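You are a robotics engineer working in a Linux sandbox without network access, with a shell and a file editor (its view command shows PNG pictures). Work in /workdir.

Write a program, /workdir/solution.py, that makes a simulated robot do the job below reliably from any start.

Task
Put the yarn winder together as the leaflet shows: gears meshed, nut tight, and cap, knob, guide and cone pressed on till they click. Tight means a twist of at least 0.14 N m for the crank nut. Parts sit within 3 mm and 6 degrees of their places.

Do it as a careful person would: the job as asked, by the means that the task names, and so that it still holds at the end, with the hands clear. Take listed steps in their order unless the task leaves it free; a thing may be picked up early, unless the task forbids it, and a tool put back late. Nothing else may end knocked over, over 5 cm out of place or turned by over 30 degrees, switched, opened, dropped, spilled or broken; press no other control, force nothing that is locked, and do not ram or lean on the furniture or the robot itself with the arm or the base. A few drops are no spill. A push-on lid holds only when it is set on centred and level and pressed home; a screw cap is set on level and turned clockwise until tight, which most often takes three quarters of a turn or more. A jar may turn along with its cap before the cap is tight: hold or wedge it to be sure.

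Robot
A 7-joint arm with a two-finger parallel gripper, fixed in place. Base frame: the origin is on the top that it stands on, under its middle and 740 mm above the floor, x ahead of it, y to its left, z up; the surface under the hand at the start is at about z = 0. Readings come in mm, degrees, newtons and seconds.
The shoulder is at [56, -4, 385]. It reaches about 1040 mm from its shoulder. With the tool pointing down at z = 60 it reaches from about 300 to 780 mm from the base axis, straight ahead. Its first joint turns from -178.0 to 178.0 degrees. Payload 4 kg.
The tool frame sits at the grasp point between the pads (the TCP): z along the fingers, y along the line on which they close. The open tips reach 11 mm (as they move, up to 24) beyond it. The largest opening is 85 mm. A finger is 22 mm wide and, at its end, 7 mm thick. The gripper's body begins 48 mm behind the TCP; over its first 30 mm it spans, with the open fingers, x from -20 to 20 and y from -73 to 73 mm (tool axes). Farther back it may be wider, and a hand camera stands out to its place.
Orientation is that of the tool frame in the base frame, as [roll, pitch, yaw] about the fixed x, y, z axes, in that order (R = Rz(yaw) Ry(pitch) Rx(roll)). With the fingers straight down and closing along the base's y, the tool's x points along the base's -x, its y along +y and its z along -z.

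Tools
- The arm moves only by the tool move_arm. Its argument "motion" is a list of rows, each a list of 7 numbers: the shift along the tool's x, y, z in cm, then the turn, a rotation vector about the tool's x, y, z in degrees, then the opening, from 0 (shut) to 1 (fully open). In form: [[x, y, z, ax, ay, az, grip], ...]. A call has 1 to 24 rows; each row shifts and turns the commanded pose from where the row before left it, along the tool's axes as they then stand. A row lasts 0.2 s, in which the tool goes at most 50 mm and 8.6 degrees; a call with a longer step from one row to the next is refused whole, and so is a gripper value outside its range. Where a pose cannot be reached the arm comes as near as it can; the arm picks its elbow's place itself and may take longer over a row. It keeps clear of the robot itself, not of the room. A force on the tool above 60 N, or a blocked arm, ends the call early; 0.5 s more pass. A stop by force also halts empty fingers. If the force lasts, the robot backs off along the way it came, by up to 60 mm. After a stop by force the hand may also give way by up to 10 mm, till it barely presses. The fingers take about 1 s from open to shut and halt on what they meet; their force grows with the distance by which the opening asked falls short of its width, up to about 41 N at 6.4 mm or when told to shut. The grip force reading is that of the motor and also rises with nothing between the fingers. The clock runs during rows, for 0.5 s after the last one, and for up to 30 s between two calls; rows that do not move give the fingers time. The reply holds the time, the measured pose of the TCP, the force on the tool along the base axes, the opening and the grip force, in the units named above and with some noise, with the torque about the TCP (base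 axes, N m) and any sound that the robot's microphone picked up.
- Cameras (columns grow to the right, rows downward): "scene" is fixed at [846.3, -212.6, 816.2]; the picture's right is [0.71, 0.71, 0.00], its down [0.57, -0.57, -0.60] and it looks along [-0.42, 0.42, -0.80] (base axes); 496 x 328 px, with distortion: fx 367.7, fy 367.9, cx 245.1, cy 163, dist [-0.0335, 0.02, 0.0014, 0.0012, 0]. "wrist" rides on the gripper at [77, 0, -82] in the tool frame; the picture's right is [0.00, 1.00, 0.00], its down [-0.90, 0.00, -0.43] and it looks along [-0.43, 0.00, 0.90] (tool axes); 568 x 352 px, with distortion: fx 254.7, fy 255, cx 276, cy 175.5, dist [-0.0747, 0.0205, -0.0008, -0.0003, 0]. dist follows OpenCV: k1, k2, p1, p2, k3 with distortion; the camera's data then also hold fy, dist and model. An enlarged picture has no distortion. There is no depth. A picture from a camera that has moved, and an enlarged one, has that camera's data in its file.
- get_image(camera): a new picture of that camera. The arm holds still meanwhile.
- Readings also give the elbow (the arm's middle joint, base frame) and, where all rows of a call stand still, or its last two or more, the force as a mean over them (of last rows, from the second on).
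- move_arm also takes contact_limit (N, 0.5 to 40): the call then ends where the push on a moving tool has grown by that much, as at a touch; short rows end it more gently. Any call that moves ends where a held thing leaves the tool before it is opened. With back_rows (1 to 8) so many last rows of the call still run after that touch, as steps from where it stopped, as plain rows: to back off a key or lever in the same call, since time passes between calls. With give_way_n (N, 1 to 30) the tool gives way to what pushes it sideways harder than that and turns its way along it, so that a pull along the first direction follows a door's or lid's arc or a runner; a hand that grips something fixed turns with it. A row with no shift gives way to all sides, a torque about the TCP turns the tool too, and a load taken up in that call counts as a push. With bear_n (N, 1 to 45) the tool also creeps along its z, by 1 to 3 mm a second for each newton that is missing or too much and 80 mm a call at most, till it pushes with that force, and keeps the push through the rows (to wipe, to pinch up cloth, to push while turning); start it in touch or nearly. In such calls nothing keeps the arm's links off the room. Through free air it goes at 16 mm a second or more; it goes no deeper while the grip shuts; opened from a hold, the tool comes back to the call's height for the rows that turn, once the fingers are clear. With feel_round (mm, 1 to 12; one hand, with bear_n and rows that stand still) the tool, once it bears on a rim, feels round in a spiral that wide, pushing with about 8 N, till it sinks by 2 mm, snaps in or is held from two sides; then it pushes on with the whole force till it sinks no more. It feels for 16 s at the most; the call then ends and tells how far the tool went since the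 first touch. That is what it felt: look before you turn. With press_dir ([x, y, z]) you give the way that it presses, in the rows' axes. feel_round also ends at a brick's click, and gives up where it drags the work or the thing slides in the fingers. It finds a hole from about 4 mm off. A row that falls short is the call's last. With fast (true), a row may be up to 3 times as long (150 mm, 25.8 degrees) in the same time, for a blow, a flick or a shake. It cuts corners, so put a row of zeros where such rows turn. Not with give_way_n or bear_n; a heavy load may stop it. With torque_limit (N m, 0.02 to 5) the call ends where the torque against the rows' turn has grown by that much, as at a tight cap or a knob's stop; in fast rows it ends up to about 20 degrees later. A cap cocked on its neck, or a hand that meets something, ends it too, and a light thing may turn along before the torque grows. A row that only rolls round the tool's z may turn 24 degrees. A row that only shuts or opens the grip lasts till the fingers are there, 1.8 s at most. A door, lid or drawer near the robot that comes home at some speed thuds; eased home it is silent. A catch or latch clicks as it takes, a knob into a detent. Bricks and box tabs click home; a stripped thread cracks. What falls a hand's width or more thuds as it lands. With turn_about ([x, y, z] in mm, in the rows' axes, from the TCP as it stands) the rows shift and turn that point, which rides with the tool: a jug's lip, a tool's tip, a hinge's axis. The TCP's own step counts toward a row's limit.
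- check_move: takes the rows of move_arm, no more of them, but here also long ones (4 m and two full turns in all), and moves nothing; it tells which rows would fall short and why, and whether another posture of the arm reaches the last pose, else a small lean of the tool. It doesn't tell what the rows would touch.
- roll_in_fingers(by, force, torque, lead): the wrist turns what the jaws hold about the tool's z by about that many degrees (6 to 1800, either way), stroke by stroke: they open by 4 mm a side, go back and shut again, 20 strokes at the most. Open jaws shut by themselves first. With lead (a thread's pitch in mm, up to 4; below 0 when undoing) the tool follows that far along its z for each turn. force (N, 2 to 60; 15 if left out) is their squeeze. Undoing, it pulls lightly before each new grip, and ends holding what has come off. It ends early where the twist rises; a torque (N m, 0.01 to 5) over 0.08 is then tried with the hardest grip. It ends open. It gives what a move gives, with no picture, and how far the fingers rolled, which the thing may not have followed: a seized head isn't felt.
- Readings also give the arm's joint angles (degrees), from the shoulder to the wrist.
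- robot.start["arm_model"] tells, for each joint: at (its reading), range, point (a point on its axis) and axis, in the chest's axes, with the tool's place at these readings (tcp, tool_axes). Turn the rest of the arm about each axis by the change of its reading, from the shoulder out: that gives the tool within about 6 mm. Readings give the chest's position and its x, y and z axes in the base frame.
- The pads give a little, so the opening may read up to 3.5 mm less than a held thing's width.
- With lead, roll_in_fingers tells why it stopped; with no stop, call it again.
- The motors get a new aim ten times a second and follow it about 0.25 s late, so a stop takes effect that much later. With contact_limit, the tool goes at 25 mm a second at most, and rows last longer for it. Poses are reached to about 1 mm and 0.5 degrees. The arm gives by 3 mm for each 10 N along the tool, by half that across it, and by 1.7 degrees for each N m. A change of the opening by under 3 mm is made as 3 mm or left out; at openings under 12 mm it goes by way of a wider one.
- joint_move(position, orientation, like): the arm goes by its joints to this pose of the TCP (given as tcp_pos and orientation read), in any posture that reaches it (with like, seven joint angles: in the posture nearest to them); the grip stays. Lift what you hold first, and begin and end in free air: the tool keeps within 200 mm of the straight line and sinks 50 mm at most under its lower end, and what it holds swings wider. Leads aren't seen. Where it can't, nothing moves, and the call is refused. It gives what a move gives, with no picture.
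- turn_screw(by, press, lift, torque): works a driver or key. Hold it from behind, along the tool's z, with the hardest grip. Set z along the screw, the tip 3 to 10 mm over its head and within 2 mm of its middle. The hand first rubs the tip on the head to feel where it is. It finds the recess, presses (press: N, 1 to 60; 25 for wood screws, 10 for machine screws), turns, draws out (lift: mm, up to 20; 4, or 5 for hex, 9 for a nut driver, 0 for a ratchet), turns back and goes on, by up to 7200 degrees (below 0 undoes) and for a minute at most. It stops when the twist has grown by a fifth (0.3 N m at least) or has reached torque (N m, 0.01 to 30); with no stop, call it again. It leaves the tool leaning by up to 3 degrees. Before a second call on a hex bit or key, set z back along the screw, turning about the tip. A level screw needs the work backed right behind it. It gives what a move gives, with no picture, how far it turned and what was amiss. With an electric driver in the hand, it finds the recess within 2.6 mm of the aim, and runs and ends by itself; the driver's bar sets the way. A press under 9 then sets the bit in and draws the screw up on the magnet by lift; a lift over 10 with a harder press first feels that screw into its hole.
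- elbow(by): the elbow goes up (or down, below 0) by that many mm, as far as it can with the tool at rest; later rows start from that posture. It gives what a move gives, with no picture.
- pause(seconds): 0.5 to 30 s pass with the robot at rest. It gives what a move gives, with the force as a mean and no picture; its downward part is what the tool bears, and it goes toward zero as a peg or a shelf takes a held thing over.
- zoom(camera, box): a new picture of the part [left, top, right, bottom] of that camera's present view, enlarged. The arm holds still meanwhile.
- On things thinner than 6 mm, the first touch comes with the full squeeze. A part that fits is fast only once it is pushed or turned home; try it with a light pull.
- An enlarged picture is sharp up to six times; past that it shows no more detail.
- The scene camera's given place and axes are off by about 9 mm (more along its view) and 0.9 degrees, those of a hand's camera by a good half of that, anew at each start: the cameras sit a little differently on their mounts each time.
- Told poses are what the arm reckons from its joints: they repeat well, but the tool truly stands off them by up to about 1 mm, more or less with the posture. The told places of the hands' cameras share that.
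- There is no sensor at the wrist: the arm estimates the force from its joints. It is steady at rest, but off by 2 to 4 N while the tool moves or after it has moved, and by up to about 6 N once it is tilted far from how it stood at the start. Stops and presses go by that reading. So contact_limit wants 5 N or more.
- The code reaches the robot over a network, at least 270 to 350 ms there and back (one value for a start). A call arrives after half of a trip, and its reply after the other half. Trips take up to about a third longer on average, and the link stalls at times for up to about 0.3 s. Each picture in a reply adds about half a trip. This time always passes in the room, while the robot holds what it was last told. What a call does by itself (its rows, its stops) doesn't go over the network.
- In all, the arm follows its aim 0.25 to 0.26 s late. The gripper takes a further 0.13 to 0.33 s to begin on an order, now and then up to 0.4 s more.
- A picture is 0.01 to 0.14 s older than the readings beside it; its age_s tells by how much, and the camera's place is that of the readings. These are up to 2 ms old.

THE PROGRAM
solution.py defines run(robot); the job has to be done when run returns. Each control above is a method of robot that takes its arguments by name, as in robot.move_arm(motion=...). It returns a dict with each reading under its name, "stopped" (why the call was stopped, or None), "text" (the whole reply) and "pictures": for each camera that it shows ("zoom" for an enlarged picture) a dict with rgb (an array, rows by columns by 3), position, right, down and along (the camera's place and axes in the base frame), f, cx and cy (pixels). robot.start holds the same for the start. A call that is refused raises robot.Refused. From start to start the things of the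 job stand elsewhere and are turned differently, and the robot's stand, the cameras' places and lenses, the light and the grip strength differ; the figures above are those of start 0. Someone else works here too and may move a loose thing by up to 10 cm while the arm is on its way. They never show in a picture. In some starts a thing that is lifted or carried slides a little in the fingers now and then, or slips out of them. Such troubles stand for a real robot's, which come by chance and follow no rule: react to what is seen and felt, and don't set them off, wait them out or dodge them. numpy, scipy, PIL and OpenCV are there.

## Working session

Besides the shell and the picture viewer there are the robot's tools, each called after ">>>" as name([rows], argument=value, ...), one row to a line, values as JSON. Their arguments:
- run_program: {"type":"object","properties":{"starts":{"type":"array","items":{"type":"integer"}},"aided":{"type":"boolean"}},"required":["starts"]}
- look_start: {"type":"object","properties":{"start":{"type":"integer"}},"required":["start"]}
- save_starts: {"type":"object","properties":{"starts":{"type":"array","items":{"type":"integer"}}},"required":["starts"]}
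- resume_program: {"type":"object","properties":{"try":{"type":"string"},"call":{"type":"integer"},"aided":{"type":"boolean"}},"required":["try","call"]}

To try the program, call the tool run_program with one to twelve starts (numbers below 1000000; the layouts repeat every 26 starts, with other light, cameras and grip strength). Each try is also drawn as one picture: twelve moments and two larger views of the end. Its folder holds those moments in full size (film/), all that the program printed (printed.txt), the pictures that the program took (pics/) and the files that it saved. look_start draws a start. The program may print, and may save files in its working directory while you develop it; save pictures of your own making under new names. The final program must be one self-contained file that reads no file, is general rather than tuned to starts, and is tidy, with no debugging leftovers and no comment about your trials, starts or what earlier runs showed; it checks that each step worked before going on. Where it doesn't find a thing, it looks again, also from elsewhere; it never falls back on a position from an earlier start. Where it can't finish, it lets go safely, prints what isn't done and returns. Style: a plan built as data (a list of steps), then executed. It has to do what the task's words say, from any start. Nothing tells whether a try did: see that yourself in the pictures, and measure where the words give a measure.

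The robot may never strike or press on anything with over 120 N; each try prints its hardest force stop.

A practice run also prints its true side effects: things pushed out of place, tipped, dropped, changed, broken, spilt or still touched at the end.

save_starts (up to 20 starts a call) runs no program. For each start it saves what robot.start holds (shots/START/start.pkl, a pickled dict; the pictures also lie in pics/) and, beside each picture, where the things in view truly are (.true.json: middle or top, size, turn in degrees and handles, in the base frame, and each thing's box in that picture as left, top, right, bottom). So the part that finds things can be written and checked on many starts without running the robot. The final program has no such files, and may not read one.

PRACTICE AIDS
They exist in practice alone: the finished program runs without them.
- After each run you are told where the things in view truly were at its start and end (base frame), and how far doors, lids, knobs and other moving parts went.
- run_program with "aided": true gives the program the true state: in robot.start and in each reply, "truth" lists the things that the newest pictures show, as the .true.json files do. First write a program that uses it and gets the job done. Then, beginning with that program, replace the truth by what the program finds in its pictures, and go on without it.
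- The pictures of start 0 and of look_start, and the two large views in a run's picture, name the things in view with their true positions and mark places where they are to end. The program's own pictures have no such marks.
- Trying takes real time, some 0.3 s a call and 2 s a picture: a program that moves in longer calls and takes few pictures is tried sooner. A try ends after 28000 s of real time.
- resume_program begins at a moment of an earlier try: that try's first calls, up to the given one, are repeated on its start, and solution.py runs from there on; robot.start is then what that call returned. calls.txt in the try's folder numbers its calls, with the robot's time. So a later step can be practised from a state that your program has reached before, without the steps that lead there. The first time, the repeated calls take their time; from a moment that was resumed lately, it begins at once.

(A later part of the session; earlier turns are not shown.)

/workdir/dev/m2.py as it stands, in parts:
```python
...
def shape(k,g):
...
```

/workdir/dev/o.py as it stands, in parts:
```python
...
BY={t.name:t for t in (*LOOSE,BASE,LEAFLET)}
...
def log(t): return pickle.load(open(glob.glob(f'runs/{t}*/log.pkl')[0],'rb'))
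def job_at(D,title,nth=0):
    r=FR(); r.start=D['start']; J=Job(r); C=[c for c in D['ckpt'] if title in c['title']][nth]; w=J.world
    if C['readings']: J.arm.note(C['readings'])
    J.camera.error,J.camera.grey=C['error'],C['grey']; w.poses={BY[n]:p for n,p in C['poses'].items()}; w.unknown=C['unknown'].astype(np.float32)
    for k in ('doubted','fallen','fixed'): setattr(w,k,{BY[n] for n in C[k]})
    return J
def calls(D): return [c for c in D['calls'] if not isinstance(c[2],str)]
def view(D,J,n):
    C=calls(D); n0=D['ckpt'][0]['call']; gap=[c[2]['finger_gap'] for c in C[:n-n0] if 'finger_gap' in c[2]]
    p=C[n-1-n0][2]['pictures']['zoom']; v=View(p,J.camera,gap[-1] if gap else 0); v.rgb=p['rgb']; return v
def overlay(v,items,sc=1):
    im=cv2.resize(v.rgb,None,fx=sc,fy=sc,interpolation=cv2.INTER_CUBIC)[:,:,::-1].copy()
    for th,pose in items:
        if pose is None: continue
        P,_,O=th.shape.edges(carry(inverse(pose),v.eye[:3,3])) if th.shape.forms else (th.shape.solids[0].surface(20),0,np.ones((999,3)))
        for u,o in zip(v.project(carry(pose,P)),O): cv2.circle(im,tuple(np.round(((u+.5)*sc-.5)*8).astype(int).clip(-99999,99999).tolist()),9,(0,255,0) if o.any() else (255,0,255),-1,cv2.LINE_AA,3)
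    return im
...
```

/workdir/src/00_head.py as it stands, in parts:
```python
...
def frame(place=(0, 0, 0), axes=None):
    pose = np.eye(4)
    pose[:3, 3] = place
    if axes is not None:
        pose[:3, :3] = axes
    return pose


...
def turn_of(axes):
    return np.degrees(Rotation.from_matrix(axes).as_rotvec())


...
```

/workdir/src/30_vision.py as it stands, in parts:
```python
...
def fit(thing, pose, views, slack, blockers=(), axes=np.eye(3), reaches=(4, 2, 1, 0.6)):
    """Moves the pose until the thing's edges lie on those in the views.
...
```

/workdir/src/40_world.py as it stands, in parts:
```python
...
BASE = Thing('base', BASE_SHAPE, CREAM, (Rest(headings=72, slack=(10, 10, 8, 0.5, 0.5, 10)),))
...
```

View /workdir/out/a.png

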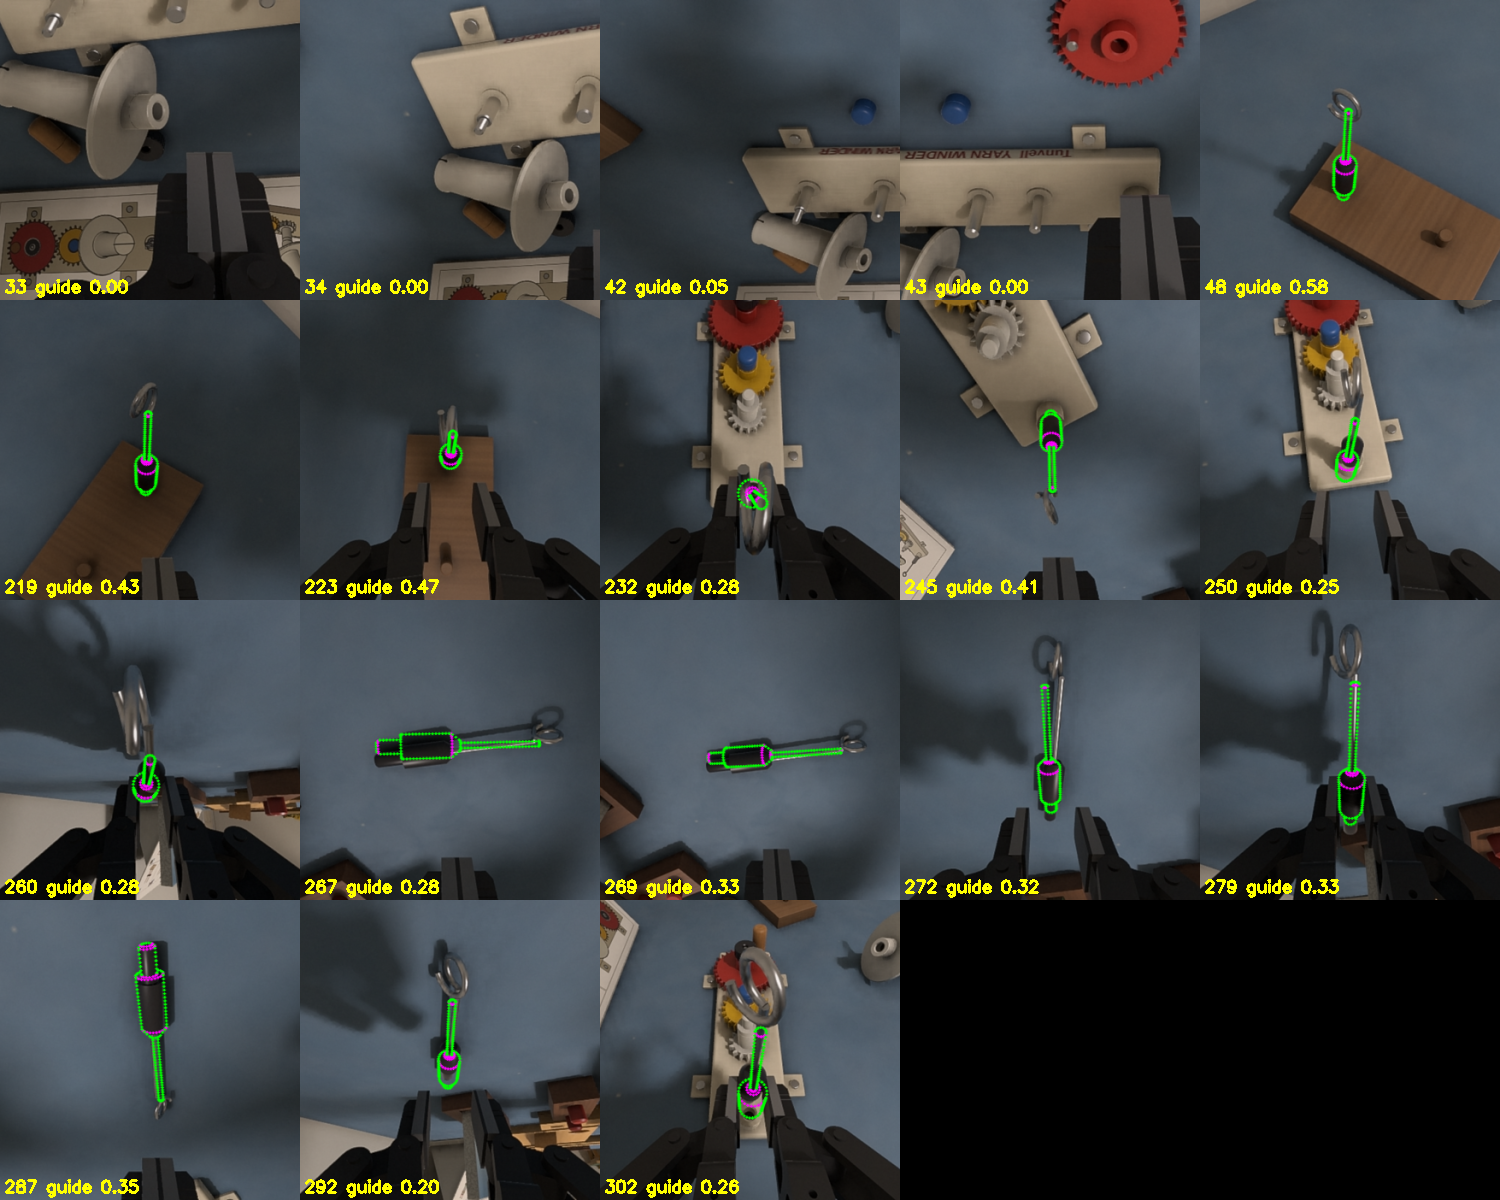

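View /workdir/out/b.png

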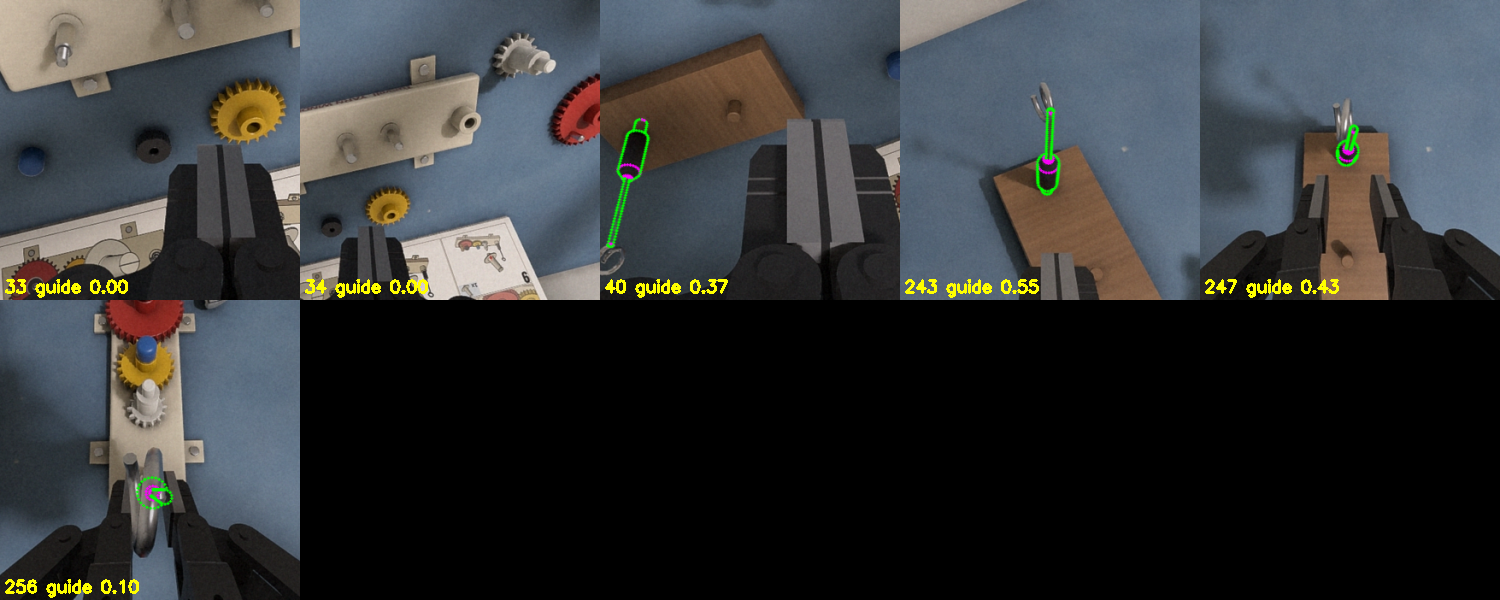

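```bash
cd /workdir && for r in 020_start2 020_start3 021_start4 021_start5; do echo == $r; grep -E "measure|TAKE|threaded|SEEN|^[a-z]" runs/$r/printed.txt | sed -E 's/sup=[-0-9]+ //; s/\[ *([0-9.]+) (#[0-9]+)\]/\2/' | cut -c1-170 | head -64; done
```

```text
== 020_start2
#53 TAKE winding cone cost 119 width 33 tilts 10 1 to [592.3 125.2  47.9] hold [ 14.  -14.5  58.6]
#56 measure winding cone s=0.57 at [603.8 369.1  31.6] tilt 108.8 err [1.8 0.1 1.6] ttilt 110 moved [1.23, 1.04, -0.33] [ 0.4 -0.4 -0.3]
#64 measure winding cone s=0.41 at [616.3  76.5  47.8] tilt 106.2 err [ 0.3 -1.5  0.8] ttilt 107 moved [-0.72, -0.25, -0.17] [-0.  -0.4  0. ]
#73 TAKE small gear cost 2 width 19 tilts 0 0 to [480.8 295.1  18. ] hold [ 0.   0.  42.2]
#76 measure small gear s=0.56 at [363.7 397.6  27.4] tilt 0.2 err [0.7 0.6 0.4] ttilt 0 moved [0.53, 0.34, 0.11] [0.1 0.  0. ]
#84 measure small gear s=0.42 at [480.5 295.2  92.9] tilt 0.6 err [ 0.5  0.2 -0.1] ttilt 0 moved [-0.15, -0.32, -0.01] [-0.  -0.6 -0. ]
#86 threaded 0.2 off [0.  0.3]
#90 SEEN small gear 0.5671561039957922
#94 TAKE idler gear cost 13 width 19 tilts 0 0 to [526.2 295.2  18. ] hold [ 0.   0.  36.7]
#97 measure idler gear s=0.59 at [272.5 315.7  12. ] tilt 0.3 err [0.5 0.7 0. ] ttilt 0 moved [0.3, 0.13, -0.02] [ 0.1 -0.   0. ]
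#105 measure idler gear s=0.60 at [525.9 294.9  80.3] tilt 0.4 err [ 0.9 -0.1  0.3] ttilt 0 moved [0.36, -0.17, 0.05] [-0.   0.3  0. ]
#107 threaded 0.2 off [0.4 0. ]
#111 SEEN idler gear -0.21050893886359034
#115 TAKE crank gear cost 15 width 21.6 tilts 0 0 to [594.  295.2  18. ] hold [ 0.   0.  36.6]
#118 measure crank gear s=0.61 at [418.2 155.1  12.9] tilt 0.2 err [ 1.2  0.1 -0.1] ttilt 0 moved [-0.09, -0.11, -0.11] [ 0.3 -0.1  0. ]
#126 measure crank gear s=0.56 at [593.9 295.2  84.6] tilt 0.7 err [ 0.9  0.2 -0.4] ttilt 0 moved [0.02, 0.14, 0.02] [ 0.   0.6 -0. ]
#128 threaded 0.0 off [0.1 0.2]
#132 SEEN crank gear -0.25749742440120826
#136 TAKE crank nut cost 11 width 26 tilts 1 0 to [594.  295.2  48.7] hold [ 0.   0.  26.4]
#139 measure crank nut s=0.64 at [579.2 426.1   7.8] tilt 1.2 err [ 0.2  0.1 -0.2] ttilt 0 moved [0.54, -0.3, 0.12] [0.6 0.3 0. ]
#147 measure crank nut s=0.56 at [594.1 295.5  79.5] tilt 0.2 err [ 0.1 -0.5  0.5] ttilt 1 moved [-0.04, -0.42, 0.02] [-0.1  0.2  0. ]
#149 threaded 0.2 off [-0.2 -0.7]
#153 SEEN crank nut -0.1278286420848218
#156 measure crank nut s=0.56 at [593.8 295.2  56.5] tilt 0.8 err [0.8 0.2 0.5] ttilt 0 moved [-0.03, 0.72, 0.02] [-0.4 -0.4 -0. ]
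#164 SEEN crank nut 0.4796534429121948
#168 TAKE axle cap cost 13 width 18 tilts 0 0 to [526.2 295.2  43.2] hold [ 0.   0.  26.5]
#171 measure axle cap s=0.80 at [531.5 215.    7.2] tilt 0.8 err [ 1.5  0.  -0.8] ttilt 0 moved [0.45, 0.13, -0.15] [ 0.5  0.4 -0. ]
#179 measure axle cap s=0.42 at [526.5 294.9  76.3] tilt 0.3 err [ 1.5 -0.1 -0.7] ttilt 0 moved [-0.17, 0.27, -0.05] [ 0.  -0.1 -0. ]
#181 threaded 0.6 off [ 0.4 -0.1]
#186 SEEN axle cap -1.0167904826972816
#193 TAKE crank knob cost 57 width 17 tilts 35 54 to [613.9 275.5  28. ] hold [-19.7   0.   37.2]
#197 measure crank knob s=0.95 at [648.2 414.5   8.6] tilt 89.4 err [ 0.2  0.5 -0.4] ttilt 90 moved [-0.47, 0.24, 0.17] [0.1 0.1 0.9]
#206 measure crank knob s=0.59 at [613.9 275.9  81.3] tilt 0.9 err [-0.1  0.9  1.3] ttilt 1 moved [1.64, 0.31, -0.47] [-0.1 -1.  -0.1]
#208 threaded 1.7 off [0.6 0.5]
#216 SEEN crank knob 3.1885104771896877
#220 TAKE yarn guide cost 25 width 16 tilts 36 36 to [405.8 295.1  16.7] hold [-11.9   0.   53.1]
#223 measure yarn guide s=0.47 at [854.  260.   69.4] tilt 1.4 err [3.  1.  0.4] ttilt 0 moved [1.16, -0.83, -0.03] [-0.7 -1.5 -0. ]
#232 measure yarn guide s=0.28 at [405.7 295.  117. ] tilt 0.6 err [2.7 1.  0. ] ttilt 1 moved [-0.28, -0.47, -0.07] [-0.1  0.6 -0.1]
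#234 threaded 0.5 off [2.1 0.2]
#240 SEEN yarn guide 6.95172629853386
press in the guide: the yarn guide is not home
#246 TAKE yarn guide cost 134 width 16 tilts 44 45 to [172.8 392.   11. ] hold [-17.2   0.   58. ]
#250 measure yarn guide s=0.25 at [400.4 298.7  69.5] tilt 1.7 err [ -4.6   3.7 -12.5] ttilt 0 moved [-0.09, 0.47, 0.01] [ 2.1 -0.4 -0.1]
#260 measure yarn guide s=0.28 at [230.8 365.   27. ] tilt 88.6 err [-11.2   7.    5. ] ttilt 90 moved [-0.8, -0.41, 0.73] [-0.   1.4 -0. ]
#269 TAKE yarn guide cost 113 width 16 tilts 8 18 to [172.8 392.   13.4] hold [-16.4 -16.4  45. ]
#272 measure yarn guide s=0.32 at [244.5 363.2  10.2] tilt 78.3 err [1.5 5.2 1.2] ttilt 89 moved [0.39, 1.5, 0.03] [-0.1  0.4  3.3]
#279 measure yarn guide s=0.33 at [232.4 364.   29.4] tilt 92.2 err [ 0.4 -0.   1.4] ttilt 102 moved [0.05, -0.02, -0.02] [ 0.  -2.2 -0. ]
#288 TAKE yarn guide cost 30 width 16 tilts 36 54 to [405.8 295.1  16.7] hold [-13.2   0.   46.2]
#292 measure yarn guide s=0.20 at [232.  369.6  15.6] tilt 90.3 err [0.  2.6 6.6] ttilt 90 moved [0.83, -0.28, -0.07] [-0.  -0.   0.1]
#302 measure yarn guide s=0.26 at [406.  294.9 116.9] tilt 1.0 err [-7.   0.9 -1.1] ttilt 1 moved [0.0, -0.15, 0.0] [ 0.1 -0.8  0.1]
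press in the guide: the yarn guide does not go on to its post
press in the guide: there is no room for the yarn guide
press in the guide: there is no room for the yarn guide
press in the guide: there is no room for the yarn guide
press in the guide: there is no room for the yarn guide
stand clear: there is no room for the yarn guide
stand clear: there is no room for the yarn guide
stand clear: there is no room for the yarn guide
stand clear: there is no room for the yarn guide
stand clear: there is no room for the yarn guide
stand clear: there is no room for the yarn guide
== 020_start3
#45 TAKE small gear cost 3 width 19 tilts 0 0 to [429.2 295.1  18. ] hold [ 0.   0.  42.2]
#48 measure small gear s=0.54 at [300.8 249.8  26.5] tilt 0.6 err [ 0.8 -1.2 -0.5] ttilt 0 moved [1.12, -0.63, -0.26] [0.2 0.2 0. ]
#56 measure small gear s=0.42 at [428.3 296.5  90.1] tilt 0.4 err [ 0.3  0.5 -3.9] ttilt 1 moved [-1.39, 0.09, 2.92] [ 0.1 -0.1  0. ]
#58 measure small gear s=0.43 at [428.9 294.9  93.4] tilt 0.5 err [-0.1 -0.1 -3.6] ttilt 1 moved [0.32, -0.01, 0.11] [-0.2 -0.3 -0. ]
#60 threaded -1.4 off [ 0.6 -0.1]
#64 SEEN small gear -3.7464739060740264
#68 TAKE idler gear cost 13 width 19 tilts 1 0 to [474.6 294.9  18. ] hold [ 0.   0.  36.7]
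#71 measure idler gear s=0.56 at [441.1 402.4  11.3] tilt 1.1 err [ 1.1 -0.6 -0.7] ttilt 0 moved [1.17, 0.01, -0.35] [ 0.2 -0.7  0. ]
#79 measure idler gear s=0.63 at [474.2 295.2  78.8] tilt 0.5 err [ 1.2  0.2 -2.2] ttilt 1 moved [-0.29, -0.05, 2.04] [0.  0.4 0. ]
#81 threaded -1.2 off [ 1.8 -0.2]
#85 SEEN idler gear -4.094272154327069
#89 TAKE crank gear cost 15 width 21.6 tilts 0 0 to [542.4 294.5  18. ] hold [ 0.   0.  36.6]
#92 measure crank gear s=0.52 at [192.1 330.3  12.2] tilt 1.0 err [ 1.1  0.3 -0.8] ttilt 0 moved [0.51, 0.73, -0.27] [ 0.9 -0.1  0. ]
#100 measure crank gear s=0.52 at [542.6 294.2  84.5] tilt 0.3 err [ 0.6 -1.8 -1.5] ttilt 1 moved [0.4, -0.06, 0.18] [ 0.   0.3 -0. ]
#102 threaded 7.2 off [ 1.8 -1. ]
#108 SEEN crank gear -2.61723507325744
#112 TAKE crank nut cost 11 width 26 tilts 0 0 to [542.4 294.5  48.7] hold [ 0.   0.  26.4]
#115 measure crank nut s=0.63 at [517.2 409.5   7.4] tilt 0.1 err [ 1.2 -1.5 -0.6] ttilt 0 moved [1.18, -0.93, -0.12] [-0.1  0.2 -0. ]
#123 measure crank nut s=0.51 at [542.5 294.   79.6] tilt 0.3 err [ 0.5 -3.  -0.4] ttilt 1 moved [0.74, -0.39, 0.27] [-0.   0.5 -0. ]
#126     move_ 3 {'bear_n': 10, 'feel_round': 4} [543.4 293.4  75.1] tilt 0 F [ 1.5 -0.4  0.5] g 25.3  ['the tool went since the first touch: [0.6, -1.1, -5.6]', 'stopped
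#126 threaded -0.5 off [ 1.4 -1.9]
#130 SEEN crank nut -2.2924180457664036
#133 measure crank nut s=0.59 at [542.4 295.8  55.6] tilt 0.2 err [-0.6  0.8 -0.4] ttilt 0 moved [-1.4, 3.19, -0.1] [-0.1 -0.1  0. ]
#141 SEEN crank nut -3.468585715751793
#145 TAKE axle cap cost 14 width 18 tilts 0 0 to [474.6 294.9  43.2] hold [ 0.   0.  26.5]
#148 measure axle cap s=0.68 at [607.1 399.    7.3] tilt 0.2 err [ 1.1 -1.  -0.7] ttilt 0 moved [1.25, -0.7, -0.1] [-0.1  0.2 -0. ]
#156 measure axle cap s=0.39 at [473.4 295.5  72. ] tilt 1.2 err [-0.6 -0.5 -4. ] ttilt 0 moved [-1.03, -0.48, 3.67] [-0.  -1.2 -0. ]
#158 measure axle cap s=0.49 at [474.7 295.1  76.4] tilt 0.2 err [-0.3  0.1 -3.6] ttilt 1 moved [0.35, -0.21, 0.14] [-0.  -0.1 -0. ]
#160 threaded -1.5 off [ 0.2 -0.1]
#166 SEEN axle cap -5.257838703400587
#174 TAKE crank knob cost 99 width 40 tilts 20 10 to [619.3  72.3   8.5] hold [-16.4   6.   20. ]
#178 measure crank knob s=0.85 at [832.1 264.3   8.6] tilt 89.9 err [ 0.1  1.3 -0.4] ttilt 90 moved [0.34, 1.09, -0.06] [0.1 0.1 0. ]
#186 measure crank knob s=0.90 at [613.4  92.6  21.6] tilt 90.0 err [-1.6 -0.4 -3.4] ttilt 90 moved [-2.08, -0.67, 2.87] [-0.1  0.   0.1]
#188 measure crank knob s=0.91 at [615.7  92.2  24.2] tilt 90.2 err [-1.3  0.2 -3.8] ttilt 90 moved [0.05, -0.0, -0.01] [-0.1  0.   0.2]
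#196 TAKE crank knob cost 94 width 17 tilts 27 63 to [561.5 271.9  27.4] hold [-19.9   0.   40.8]
#199 measure crank knob s=0.83 at [616.9  90.9   8.5] tilt 89.8 err [-0.1 -1.1 -0.5] ttilt 90 moved [0.16, -1.75, 0.01] [0.2 0.  0.2]
#204     move_ 7  [613.2 111.5 140.1] tilt 27 F [-0.8 -0.2  0.1] g 0.0  ['stopped in row 4: the held thing left the tool; the commanded pose is now the measured one']
press on the knob: the crank knob slipped out of the fingers
#215 TAKE crank knob cost 85 width 17 tilts 27 63 to [560.9 271.4  27.4] hold [-21.6   0.   30.8]
#218 measure crank knob s=0.86 at [623.7  81.8   8.3] tilt 89.8 err [ 0.7 -1.2 -0.7] ttilt 90 moved [0.71, -1.39, -0.03] [ 0.2  0.  -0.1]
#227 measure crank knob s=0.65 at [560.7 271.6  79.3] tilt 0.2 err [ 0.7  0.6 -1.7] ttilt 1 moved [-0.33, -0.21, -0.04] [-0.1 -0.1  0.1]
#229 threaded 0.5 off [0.  0.9]
#237 SEEN crank knob 0.21736223940123267
#244 TAKE yarn guide cost 28 width 16 tilts 36 36 to [354.2 295.4  16.7] hold [-11.9   0.   53.1]
#247 measure yarn guide s=0.43 at [810.8 351.8  69.4] tilt 1.5 err [ 2.8 -1.2  0.4] ttilt 0 moved [-0.36, 0.12, -0.05] [ 0.8 -0.9 -0. ]
#256 measure yarn guide s=0.10 at [354.2 295.3 116.8] tilt 1.2 err [ 3.2 -1.7 -0.2] ttilt 1 moved [0.08, 0.06, 0.02] [ 0.  -1.2  0. ]
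press in the guide: the yarn guide lies askew in the fingers
press in the guide: there is no room for the yarn guide
press in the guide: there is no room for the yarn guide
press in the guide: there is no room for the yarn guide
press in the guide: there is no room for the yarn guide
press in the guide: there is no room for the yarn guide
stand clear: there is no room for the yarn guide
stand clear: there is no room for the yarn guide
stand clear: there is no room for the yarn guide
stand clear: there is no room for the yarn guide
stand clear: there is no room for the yarn guide
stand clear: there is no room for the yarn guide
== 021_start4
calibrate the camera: the views of the base disagree
#63 TAKE crank nut cost 39 width 26 tilts 0 0 to [264. 460.   0.] hold [ 0.   0.  30.4]
#66 measure crank nut s=0.44 at [524.6 347.2   7.6] tilt 1.2 err [-0.4 -0.8 -0.4] ttilt 0 moved [-0.38, -0.82, 0.01] [-1.   0.1 -0. ]
#74 measure crank nut s=0.51 at [263.1 458.9  21.1] tilt 1.0 err [ 0.1 -2.1 -1.9] ttilt 1 moved [-0.62, -0.11, 1.86] [ 0.   0.8 -0. ]
#82 TAKE small gear cost 3 width 19 tilts 0 0 to [530.7 294.4  18. ] hold [ 0.   0.  42.2]
#85 measure small gear s=0.46 at [328.8 351.9  27.3] tilt 0.4 err [ 0.8 -0.1  0.3] ttilt 0 moved [0.29, 0.48, 0.08] [-0.2 -0.1 -0. ]
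#93 measure small gear s=0.44 at [530.2 294.5  93.5] tilt 1.0 err [ 1.2 -0.5  0.5] ttilt 0 moved [-0.24, -0.32, -0.02] [-0.2 -0.9 -0. ]
#95 threaded 0.1 off [0.4 0.1]
#99 SEEN small gear 0.21653587399278962
#103 TAKE idler gear cost 13 width 19 tilts 0 0 to [576.1 294.9  18. ] hold [ 0.   0.  36.7]
#106 measure idler gear s=0.55 at [508.9 106.5  12. ] tilt 0.2 err [ 0.9 -0.5 -0. ] ttilt 0 moved [0.41, -0.26, -0.04] [-0.2  0.1 -0. ]
#114 measure idler gear s=0.56 at [577.  295.2  80. ] tilt 0.6 err [1.  0.2 1. ] ttilt 1 moved [0.91, -0.56, 0.23] [-0.   0.6  0. ]
#116 threaded 1.2 off [ 0.6 -0.1]
#120 SEEN idler gear -0.1903049437244526
#124 TAKE crank gear cost 25 width 21.6 tilts 1 0 to [643.8 295.6  18. ] hold [ 0.   0.  36.6]
#127 measure crank gear s=0.52 at [328.  108.2  13. ] tilt 0.6 err [-0.   0.2  0. ] ttilt 0 moved [0.16, 0.14, -0.18] [ 0.  -0.3  0. ]
#136 measure crank gear s=0.47 at [643.8 295.5  84.9] tilt 0.8 err [-0.2  0.5 -0.1] ttilt 0 moved [-0.57, -0.1, -0.15] [-0.  1. -0.]
#138 threaded 23.0 off [-0.2 -0.4]
#144 SEEN crank gear 0.11433260098003473
#150 TAKE crank nut cost 12 width 26 tilts 0 0 to [643.8 295.6  48.7] hold [ 0.   0.  26.4]
#153 measure crank nut s=0.63 at [264.  460.9   7.5] tilt 0.7 err [ 1.  -0.1 -0.5] ttilt 0 moved [0.48, -0.13, -0.05] [ 0.7 -0.3  0. ]
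#161 measure crank nut s=0.53 at [644.6 295.9  79. ] tilt 1.2 err [ 0.6 -1.1  0. ] ttilt 0 moved [0.25, -0.49, 0.06] [-0.  -1.1 -0. ]
#163 threaded 0.1 off [ 0.4 -1.6]
#167 SEEN crank nut -0.8250560716430755
#170 measure crank nut s=0.55 at [643.3 294.6  56.2] tilt 0.6 err [ 0.3 -0.4  0.2] ttilt 0 moved [-0.89, 0.49, -0.01] [-0.1 -0.4  0. ]
#178 SEEN crank nut 0.6676313663488713
#184 TAKE axle cap cost 13 width 18 tilts 0 0 to [576.1 294.9  43.2] hold [ 0.   0.  26.5]
#187 measure axle cap s=0.77 at [579.8 175.2   7.3] tilt 0.5 err [ 0.8  0.2 -0.7] ttilt 0 moved [0.71, -0.32, -0.15] [0.2 0.4 0. ]
#195 measure axle cap s=0.38 at [576.2 294.6  75.8] tilt 0.2 err [ 0.2  0.6 -1.2] ttilt 0 moved [0.2, -0.08, 0.07] [-0. -0.  0.]
#197 threaded 0.3 off [ 0.2 -0.1]
#203 SEEN axle cap -1.2059602653609858
#210 TAKE crank knob cost 88 width 40 tilts 0 0 to [320.  382.3   8.5] hold [-17.5   0.   20. ]
#213 measure crank knob s=0.87 at [566.8 399.8   8.6] tilt 89.8 err [ 0.8 -0.2 -0.4] ttilt 90 moved [0.09, -0.24, 0.09] [-0.2  0.1 -0.5]
#221 measure crank knob s=0.90 at [327.2 363.2  22.2] tilt 89.9 err [-0.8  0.2 -1.8] ttilt 90 moved [-0.95, -0.02, 2.18] [ 0.1 -0.1 -0.1]
#230 TAKE crank knob cost 56 width 17 tilts 27 63 to [328. 364.   0.] hold [-21.6   0.   34.8]
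#234 measure crank knob s=0.82 at [325.6 365.4   6.7] tilt 90.5 err [-1.4  2.4 -2.3] ttilt 90 moved [0.51, 2.59, 0.28] [ 0.5  0.2 -0.4]
#244 measure crank knob s=0.62 at [327.5 364.2  35.8] tilt 1.3 err [-0.5  0.2  0.8] ttilt 1 moved [0.02, -0.54, 0.04] [-0.   1.3 -0.1]
#254 TAKE crank knob cost 12 width 17 tilts 1 0 to [660.7 273.2  28.2] hold [ 0.   0.  34.3]
#257 measure crank knob s=0.93 at [328.2 362.6  21.3] tilt 1.0 err [ 0.2 -0.4  1.3] ttilt 0 moved [-0.25, -0.25, 0.15] [0.  0.1 0. ]
#266 measure crank knob s=0.75 at [659.9 274.1  80.5] tilt 1.8 err [-1.1  0.1  1.5] ttilt 1 moved [1.33, 0.22, -0.06] [-0.1 -1.7 -0. ]
#268 threaded 1.7 off [0.6 0.4]
#275 SEEN crank knob -0.15801758317562786
press in the guide: there is no way to take the yarn guide
press in the guide: there is no way to take the yarn guide
press in the guide: there is no way to take the yarn guide
press in the guide: there is no way to take the yarn guide
press in the guide: there is no way to take the yarn guide
== 021_start5
#52 TAKE small gear cost 2 width 19 tilts 0 0 to [430.9 245.5  18. ] hold [ 0.   0.  42.2]
#55 measure small gear s=0.50 at [458.4 320.9  27.4] tilt 0.0 err [1.4 0.9 0.4] ttilt 0 moved [0.34, 0.15, 0.11] [ 0.2 -0.1 -0. ]
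#63 measure small gear s=0.35 at [431.1 245.4  92.7] tilt 0.4 err [ 1.1  0.4 -0.3] ttilt 0 moved [0.02, -0.12, 0.02] [-0.2 -0.3 -0. ]
#65 threaded 0.5 off [0.4 0.1]
#69 SEEN small gear -0.341846276879334
#73 TAKE idler gear cost 21 width 19 tilts 0 0 to [476.3 245.6  18. ] hold [ 0.   0.  36.7]
#76 measure idler gear s=0.52 at [249.2 340.8  11.9] tilt 0.3 err [ 1.2  1.8 -0.1] ttilt 0 moved [-0.29, 0.66, -0.12] [ 0.2 -0.2  0. ]
#84 measure idler gear s=0.61 at [476.  245.5  80.6] tilt 0.3 err [ 1.   0.5 -0.4] ttilt 0 moved [-0.02, -0.16, -0.04] [-0.   0.3 -0. ]
#86 threaded 0.2 off [ 0.5 -0. ]
#90 SEEN idler gear -0.7136219138632285
#94 TAKE crank gear cost 59 width 21.6 tilts 18 18 to [120. 492.   0.] hold [ 3.3 -0.9 38.8]
#97 measure crank gear s=0.01 at [151.9 233.8  13.1] tilt 0.5 err [-74.1 -52.2   0.1] ttilt 0 moved [0.29, 0.27, -0.01] [-0.   0.1  0. ]
mesh the crank gear: the crank gear is not where it was seen
#106 TAKE crank gear cost 19 width 21.6 tilts 0 0 to [544.1 245.8  18. ] hold [ 0.   0.  36.6]
#109 measure crank gear s=0.57 at [226.5 287.2  12.6] tilt 0.3 err [ 0.5  1.2 -0.4] ttilt 0 moved [0.23, 0.14, -0.12] [-0.2 -0.   0. ]
#117 measure crank gear s=0.42 at [544.  246.   84.6] tilt 0.4 err [ 1.   0.  -0.4] ttilt 1 moved [-0.12, 0.03, -0.04] [-0.1  0.3  0. ]
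#119 threaded -0.2 off [0.6 0. ]
#123 SEEN crank gear 0.16863481226628707
#127 TAKE crank nut cost 22 width 26 tilts 18 18 to [544.1 245.8  48.7] hold [-2.4  2.4 28.6]
#130 measure crank nut s=0.63 at [765.7 232.4   7.7] tilt 0.9 err [ 0.7  1.4 -0.3] ttilt 0 moved [0.15, 0.14, 0.05] [ 0.3 -0.1  0. ]
#138 measure crank nut s=0.67 at [543.6 248.   76.2] tilt 10.0 err [ 0.6  3.  -3.8] ttilt 1 moved [-3.1, 0.02, 2.57] [  0.  -10.3   0. ]
#140 measure crank nut s=0.68 at [544.6 245.9  79.4] tilt 0.7 err [ 0.6  1.9 -4.6] ttilt 11 moved [0.09, -0.11, 0.06] [ 0.  -0.8  0. ]
#143     move_ 3 {'bear_n': 10, 'feel_round': 4} [542.2 252.5  77.3] tilt 29 F [-1.4 -0.6  1.1] g 25.2  ['the tool went since the first touch: [-0.5, 1.0, -6.3]', 'stoppe
#143 threaded -2.9 off [-0.4  1.4]
#147 SEEN crank nut -0.05559972931992263
#150 measure crank nut s=0.49 at [544.7 244.7  53.3] tilt 0.1 err [ 1.7 -0.3 -2.7] ttilt 0 moved [0.94, -2.38, 0.18] [-0.3 -0.2 -0. ]
#158 SEEN crank nut 0.0820032113192255
#162 TAKE axle cap cost 53 width 18 tilts 18 18 to [476.3 245.6  43.2] hold [-4.4 -4.4 28.7]
#166 measure axle cap s=0.67 at [481.2  96.7   7.5] tilt 0.5 err [ 0.2  0.7 -0.5] ttilt 0 moved [-0.9, 0.13, 0.0] [-0.4  0.4  0. ]
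#177 measure axle cap s=0.57 at [475.8 244.5  74.8] tilt 13.0 err [ 0.8 -0.5 -1.2] ttilt 1 moved [-0.98, -0.15, 0.23] [ -0.  -12.9  -0. ]
#180     move_ 3 {'bear_n': 10, 'feel_round': 4} [476.2 233.9  71.7] tilt 31 F [-1.3  0.5  2.6] g 17.9  ['the tool went since the first touch: [-0.3, -1.0, -8.1]', 'stopp
#180 threaded 0.4 off [-0.  -1.6]
#186 SEEN axle cap -1.9973383393339361
#193 TAKE crank knob cost 66 width 17 tilts 27 63 to [472. -52.   0.] hold [-19.9   0.   40.8]
#197 measure crank knob s=0.96 at [458.6 144.7   8.5] tilt 88.7 err [ 0.6  0.7 -0.5] ttilt 90 moved [0.09, -0.06, -0.12] [ 1.2 -0.4 -0.4]
#206 measure crank knob s=0.70 at [472.8 -53.3  36.1] tilt 0.7 err [ 1.8 -0.3  0.1] ttilt 1 moved [1.07, -0.27, 1.41] [ 0.  -0.6  0.1]
#218 TAKE crank knob cost 12 width 17 tilts 0 0 to [564.7 226.2  27.8] hold [ 0.   0.  34.3]
#221 measure crank knob s=0.95 at [471.6 -51.6  19.8] tilt 0.4 err [ 1.6  0.4 -0.2] ttilt 0 moved [0.68, 0.12, -0.0] [0.3 0.  0. ]
#229 measure crank knob s=0.82 at [564.7 226.5  79.4] tilt 0.5 err [ 1.7  1.5 -0.6] ttilt 0 moved [0.04, -0.62, 0.06] [ 0.  -0.5  0. ]
#231 threaded 0.9 off [0.3 0.6]
#238 SEEN crank knob 2.153304626719411
#242 TAKE yarn guide cost 40 width 16 tilts 36 36 to [355.9 245.3  16.7] hold [-11.9   0.   53.1]
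#245 measure yarn guide s=0.35 at [760.4 350.   69.4] tilt 1.1 err [1.4 2.  0.4] ttilt 0 moved [-0.98, 0.89, -0.03] [ 0.6 -0.6  0. ]
#254 measure yarn guide s=0.43 at [355.  244.7 116.4] tilt 0.2 err [-0.  -0.3 -1.6] ttilt 1 moved [-1.44, 0.68, -0.2] [0.1 0.  0.1]
#256 threaded -1.2 off [-0.3  0.4]
#263 SEEN yarn guide -1.593753305314177
#270 TAKE winding cone cost 32 width 33 tilts 35 51 to [430.9 245.5  58. ] hold [ 0.9 -2.5 51.3]
#275 measure winding cone s=0.54 at [533.6  96.7  39.6] tilt 84.8 err [ 1.6 -1.3  0.6] ttilt 85 moved [-0.16, -0.83, -0.04] [-0.7  0.1  0.2]
#283 measure winding cone s=0.48 at [427.3 250.8 145.5] tilt 1.5 err [-0.7  0.8  1.5] ttilt 2 moved [1.52, -0.18, 0.51] [ 0.1 -1.5  0.2]
#285 threaded 2.6 off [0.9 0.3]
#293 SEEN winding cone 1.0871298765353288
```

```bash
cd /workdir && cat > /tmp/q.py <<'E'
exec(open('dev/o.py').read())
D=log('021_start5'); J=job_at(D,'',-1); ims=[]
def show(D,ns):
    J=job_at(D,'',-1)
    for n,nm,pose,score,err in D['fits']:
        if n in ns:
            v=view(D,J,n); im=overlay(v,[(BY[nm],pose)],2); raw=cv2.resize(v.rgb,None,fx=2,fy=2,interpolation=cv2.INTER_CUBIC)[:,:,::-1]
            h,w=im.shape[:2]; c=slice(w//2-250,w//2+250); r=slice(h//2-250,h//2+250)
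            ims.append(im[r,c]); ims.append(np.uint8(255*(raw[r,c]/255)**0.6))
show(D,(138,177)); show(log('020_start2'),(223,))
mont([ims[i] for i in (0,2,4,1,3,5)],3,'out/a.png')
E
OMP_NUM_THREADS=1 python3 /tmp/q.py
```

```text
(no output)
```

View /workdir/out/a.png

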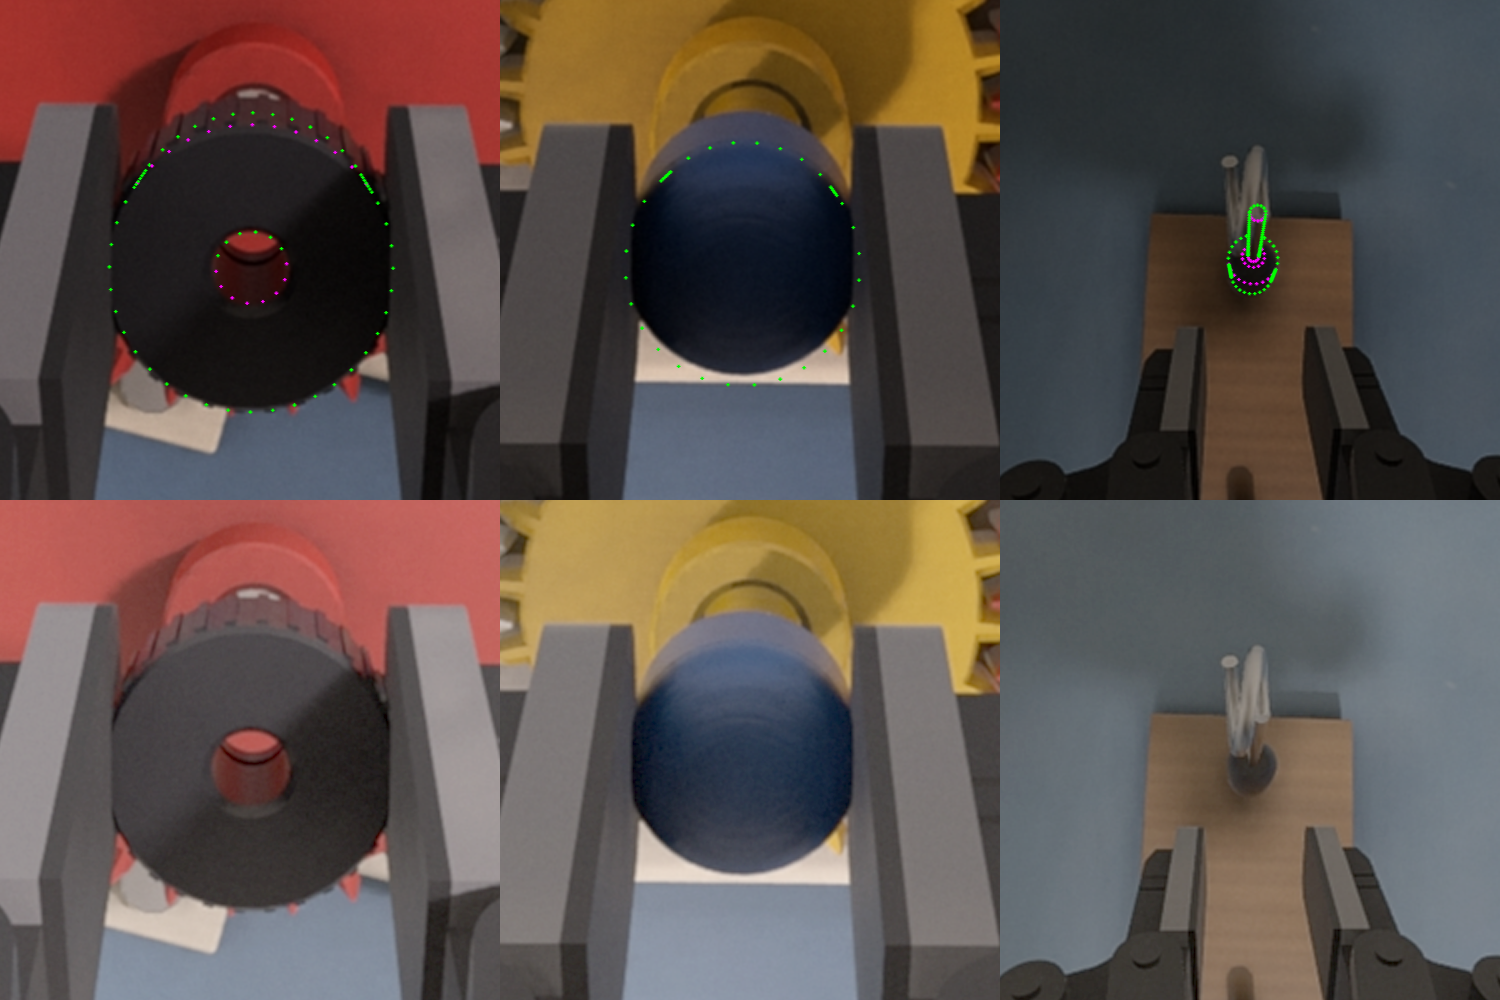

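```bash
cd /workdir && ls runs; cat > dev/c1.py <<'E'
exec(open('dev/o.py').read())
def calib_views(D):
    J=job_at(D,'calibrate'); J.camera.error=frame(); C=calls(D)
    n0=[c['call'] for c in D['ckpt'] if 'calibrate' in c['title']][0]; n1=[c['call'] for c in D['ckpt'] if 'find the' in c['title']][0]
    out=[]
    for n,nm,pose,score,err in D['fits']:
        if n0<n<=n1 and nm=='base' and score>.15: out.append((n,pose,[view(D,J,n+k) for k in (0,1,2)]))
    return J,out
if __name__=='__main__':
  ims=[]
  for r in sys.argv[1:]:
    D=log(r); J,out=calib_views(D); print(r)
    for n,pose,vs in out:
        f=fit(BASE,pose,vs[1:],(10,10,10,1,1,3),reaches=(3,2,1,.6,.6)); e=vs[0].eye
        print(n,f'{f.score:.2f}',f.pose[:3,3],turn_of(f.pose[:3,:3]),'eye',e[:3,3]-f.pose[:3,3],'cam z',e[:3,2])
        ims+=[overlay(v,[(BASE,f.pose)]) for v in vs[1:]]
  mont(ims[:12],2 if len(ims)<7 else 3,'out/a.png')
E
OMP_NUM_THREADS=1 python3 dev/c1.py 020_start3 021_start4 020_start2 021_start5 018 && OMP_NUM_THREADS=1 python3 dev/c1.py 020_start3 >/dev/null
```

```text
002_start1
004_start0
005_start1
006_start1
007_start1
008_start1
009_start1
010_start0
010_start13
010_start21
010_start8
011_start0
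011_start21
012_start21
013_start52
013_start53
013_start54
013_start55
013_start56
013_start57
013_start58
013_start59
013_start60
013_start61
013_start62
013_start63
014_start65
014_start66
014_start67
014_start68
014_start69
014_start70
014_start71
014_start73
014_start74
014_start75
014_start76
014_start77
015_start1
016_start1
017_start1
018_start1
019_start1
020_start2
020_start3
021_start4
021_start5
020_start3
13 0.50 [467.1  297.75   6.7 ] [-0.52  1.43  0.01] eye [-143.4    -2.25  256.  ] cam z [ 0.65  0.   -0.76]
18 0.56 [480.65 294.5    0.91] [0.21 0.13 0.03] eye [ 94.65  68.2  260.59] cam z [-0.56 -0.32 -0.76]
23 0.53 [472.06 290.42   2.43] [-0.29 -0.59  0.02] eye [   7.04 -120.52  263.47] cam z [-0.03  0.61 -0.79]
021_start4
13 0.44 [572.43 294.34   6.98] [ 0.45  1.43 -0.69] eye [-135.83   21.06  255.82] cam z [ 0.63 -0.15 -0.77]
18 0.40 [574.92 296.36   0.23] [ 1.44  0.04 -0.27] eye [ -7.72  -4.66 297.97] cam z [-0.16 -0.09 -0.98]
23 0.50 [576.98 295.58   0.36] [ 0.1   0.32 -0.34] eye [ -54.48 -128.98  263.14] cam z [ 0.18  0.61 -0.77]
28 0.50 [576.97 295.58   0.33] [ 0.1   0.32 -0.33] eye [ -54.47 -128.98  263.07] cam z [ 0.18  0.61 -0.77]
33 0.40 [574.95 296.27   0.22] [ 1.67  0.06 -0.32] eye [ -7.05  -4.27 297.98] cam z [-0.16 -0.09 -0.98]
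38 0.46 [576.77 292.87   0.45] [-0.71  0.08 -0.35] eye [-140.57   22.83  262.45] cam z [ 0.62 -0.14 -0.77]
020_start2
13 0.55 [530.05 298.07  -1.97] [-1.08  0.21  0.17] eye [-137.75   45.03  264.87] cam z [ 0.61 -0.18 -0.77]
18 0.56 [525.25 289.79  -1.84] [0.23 0.14 0.24] eye [109.45  77.21 263.64] cam z [-0.56 -0.32 -0.76]
24 0.54 [523.07 299.23  -1.85] [-0.11 -0.53  0.22] eye [ -49.17 -124.83  264.85] cam z [ 0.18  0.61 -0.77]
021_start5
13 0.47 [478.26 241.82  -2.46] [-0.83 -0.16 -0.39] eye [-61.06  42.68 290.86] cam z [ 0.33 -0.28 -0.9 ]
18 0.53 [471.84 244.3   -1.93] [-0.85  0.25 -0.29] eye [116.66  62.5  263.53] cam z [-0.57 -0.33 -0.76]
23 0.51 [478.95 248.98  -1.9 ] [ 0.19  0.05 -0.33] eye [ -31.45 -140.78  264.9 ] cam z [ 0.14  0.62 -0.77]
018
14 0.51 [521.17 248.84  10.67] [-0.68  0.57  0.2 ] eye [-141.17   21.36  252.03] cam z [ 0.62 -0.15 -0.77]
20 0.56 [532.07 245.13   9.76] [ 0.11 -0.13  0.17] eye [ 95.83  69.17 253.14] cam z [-0.56 -0.32 -0.76]
25 0.56 [522.53 240.39  10.32] [-0.55 -0.13  0.21] eye [ -35.03 -125.09  252.08] cam z [ 0.14  0.63 -0.76]
```

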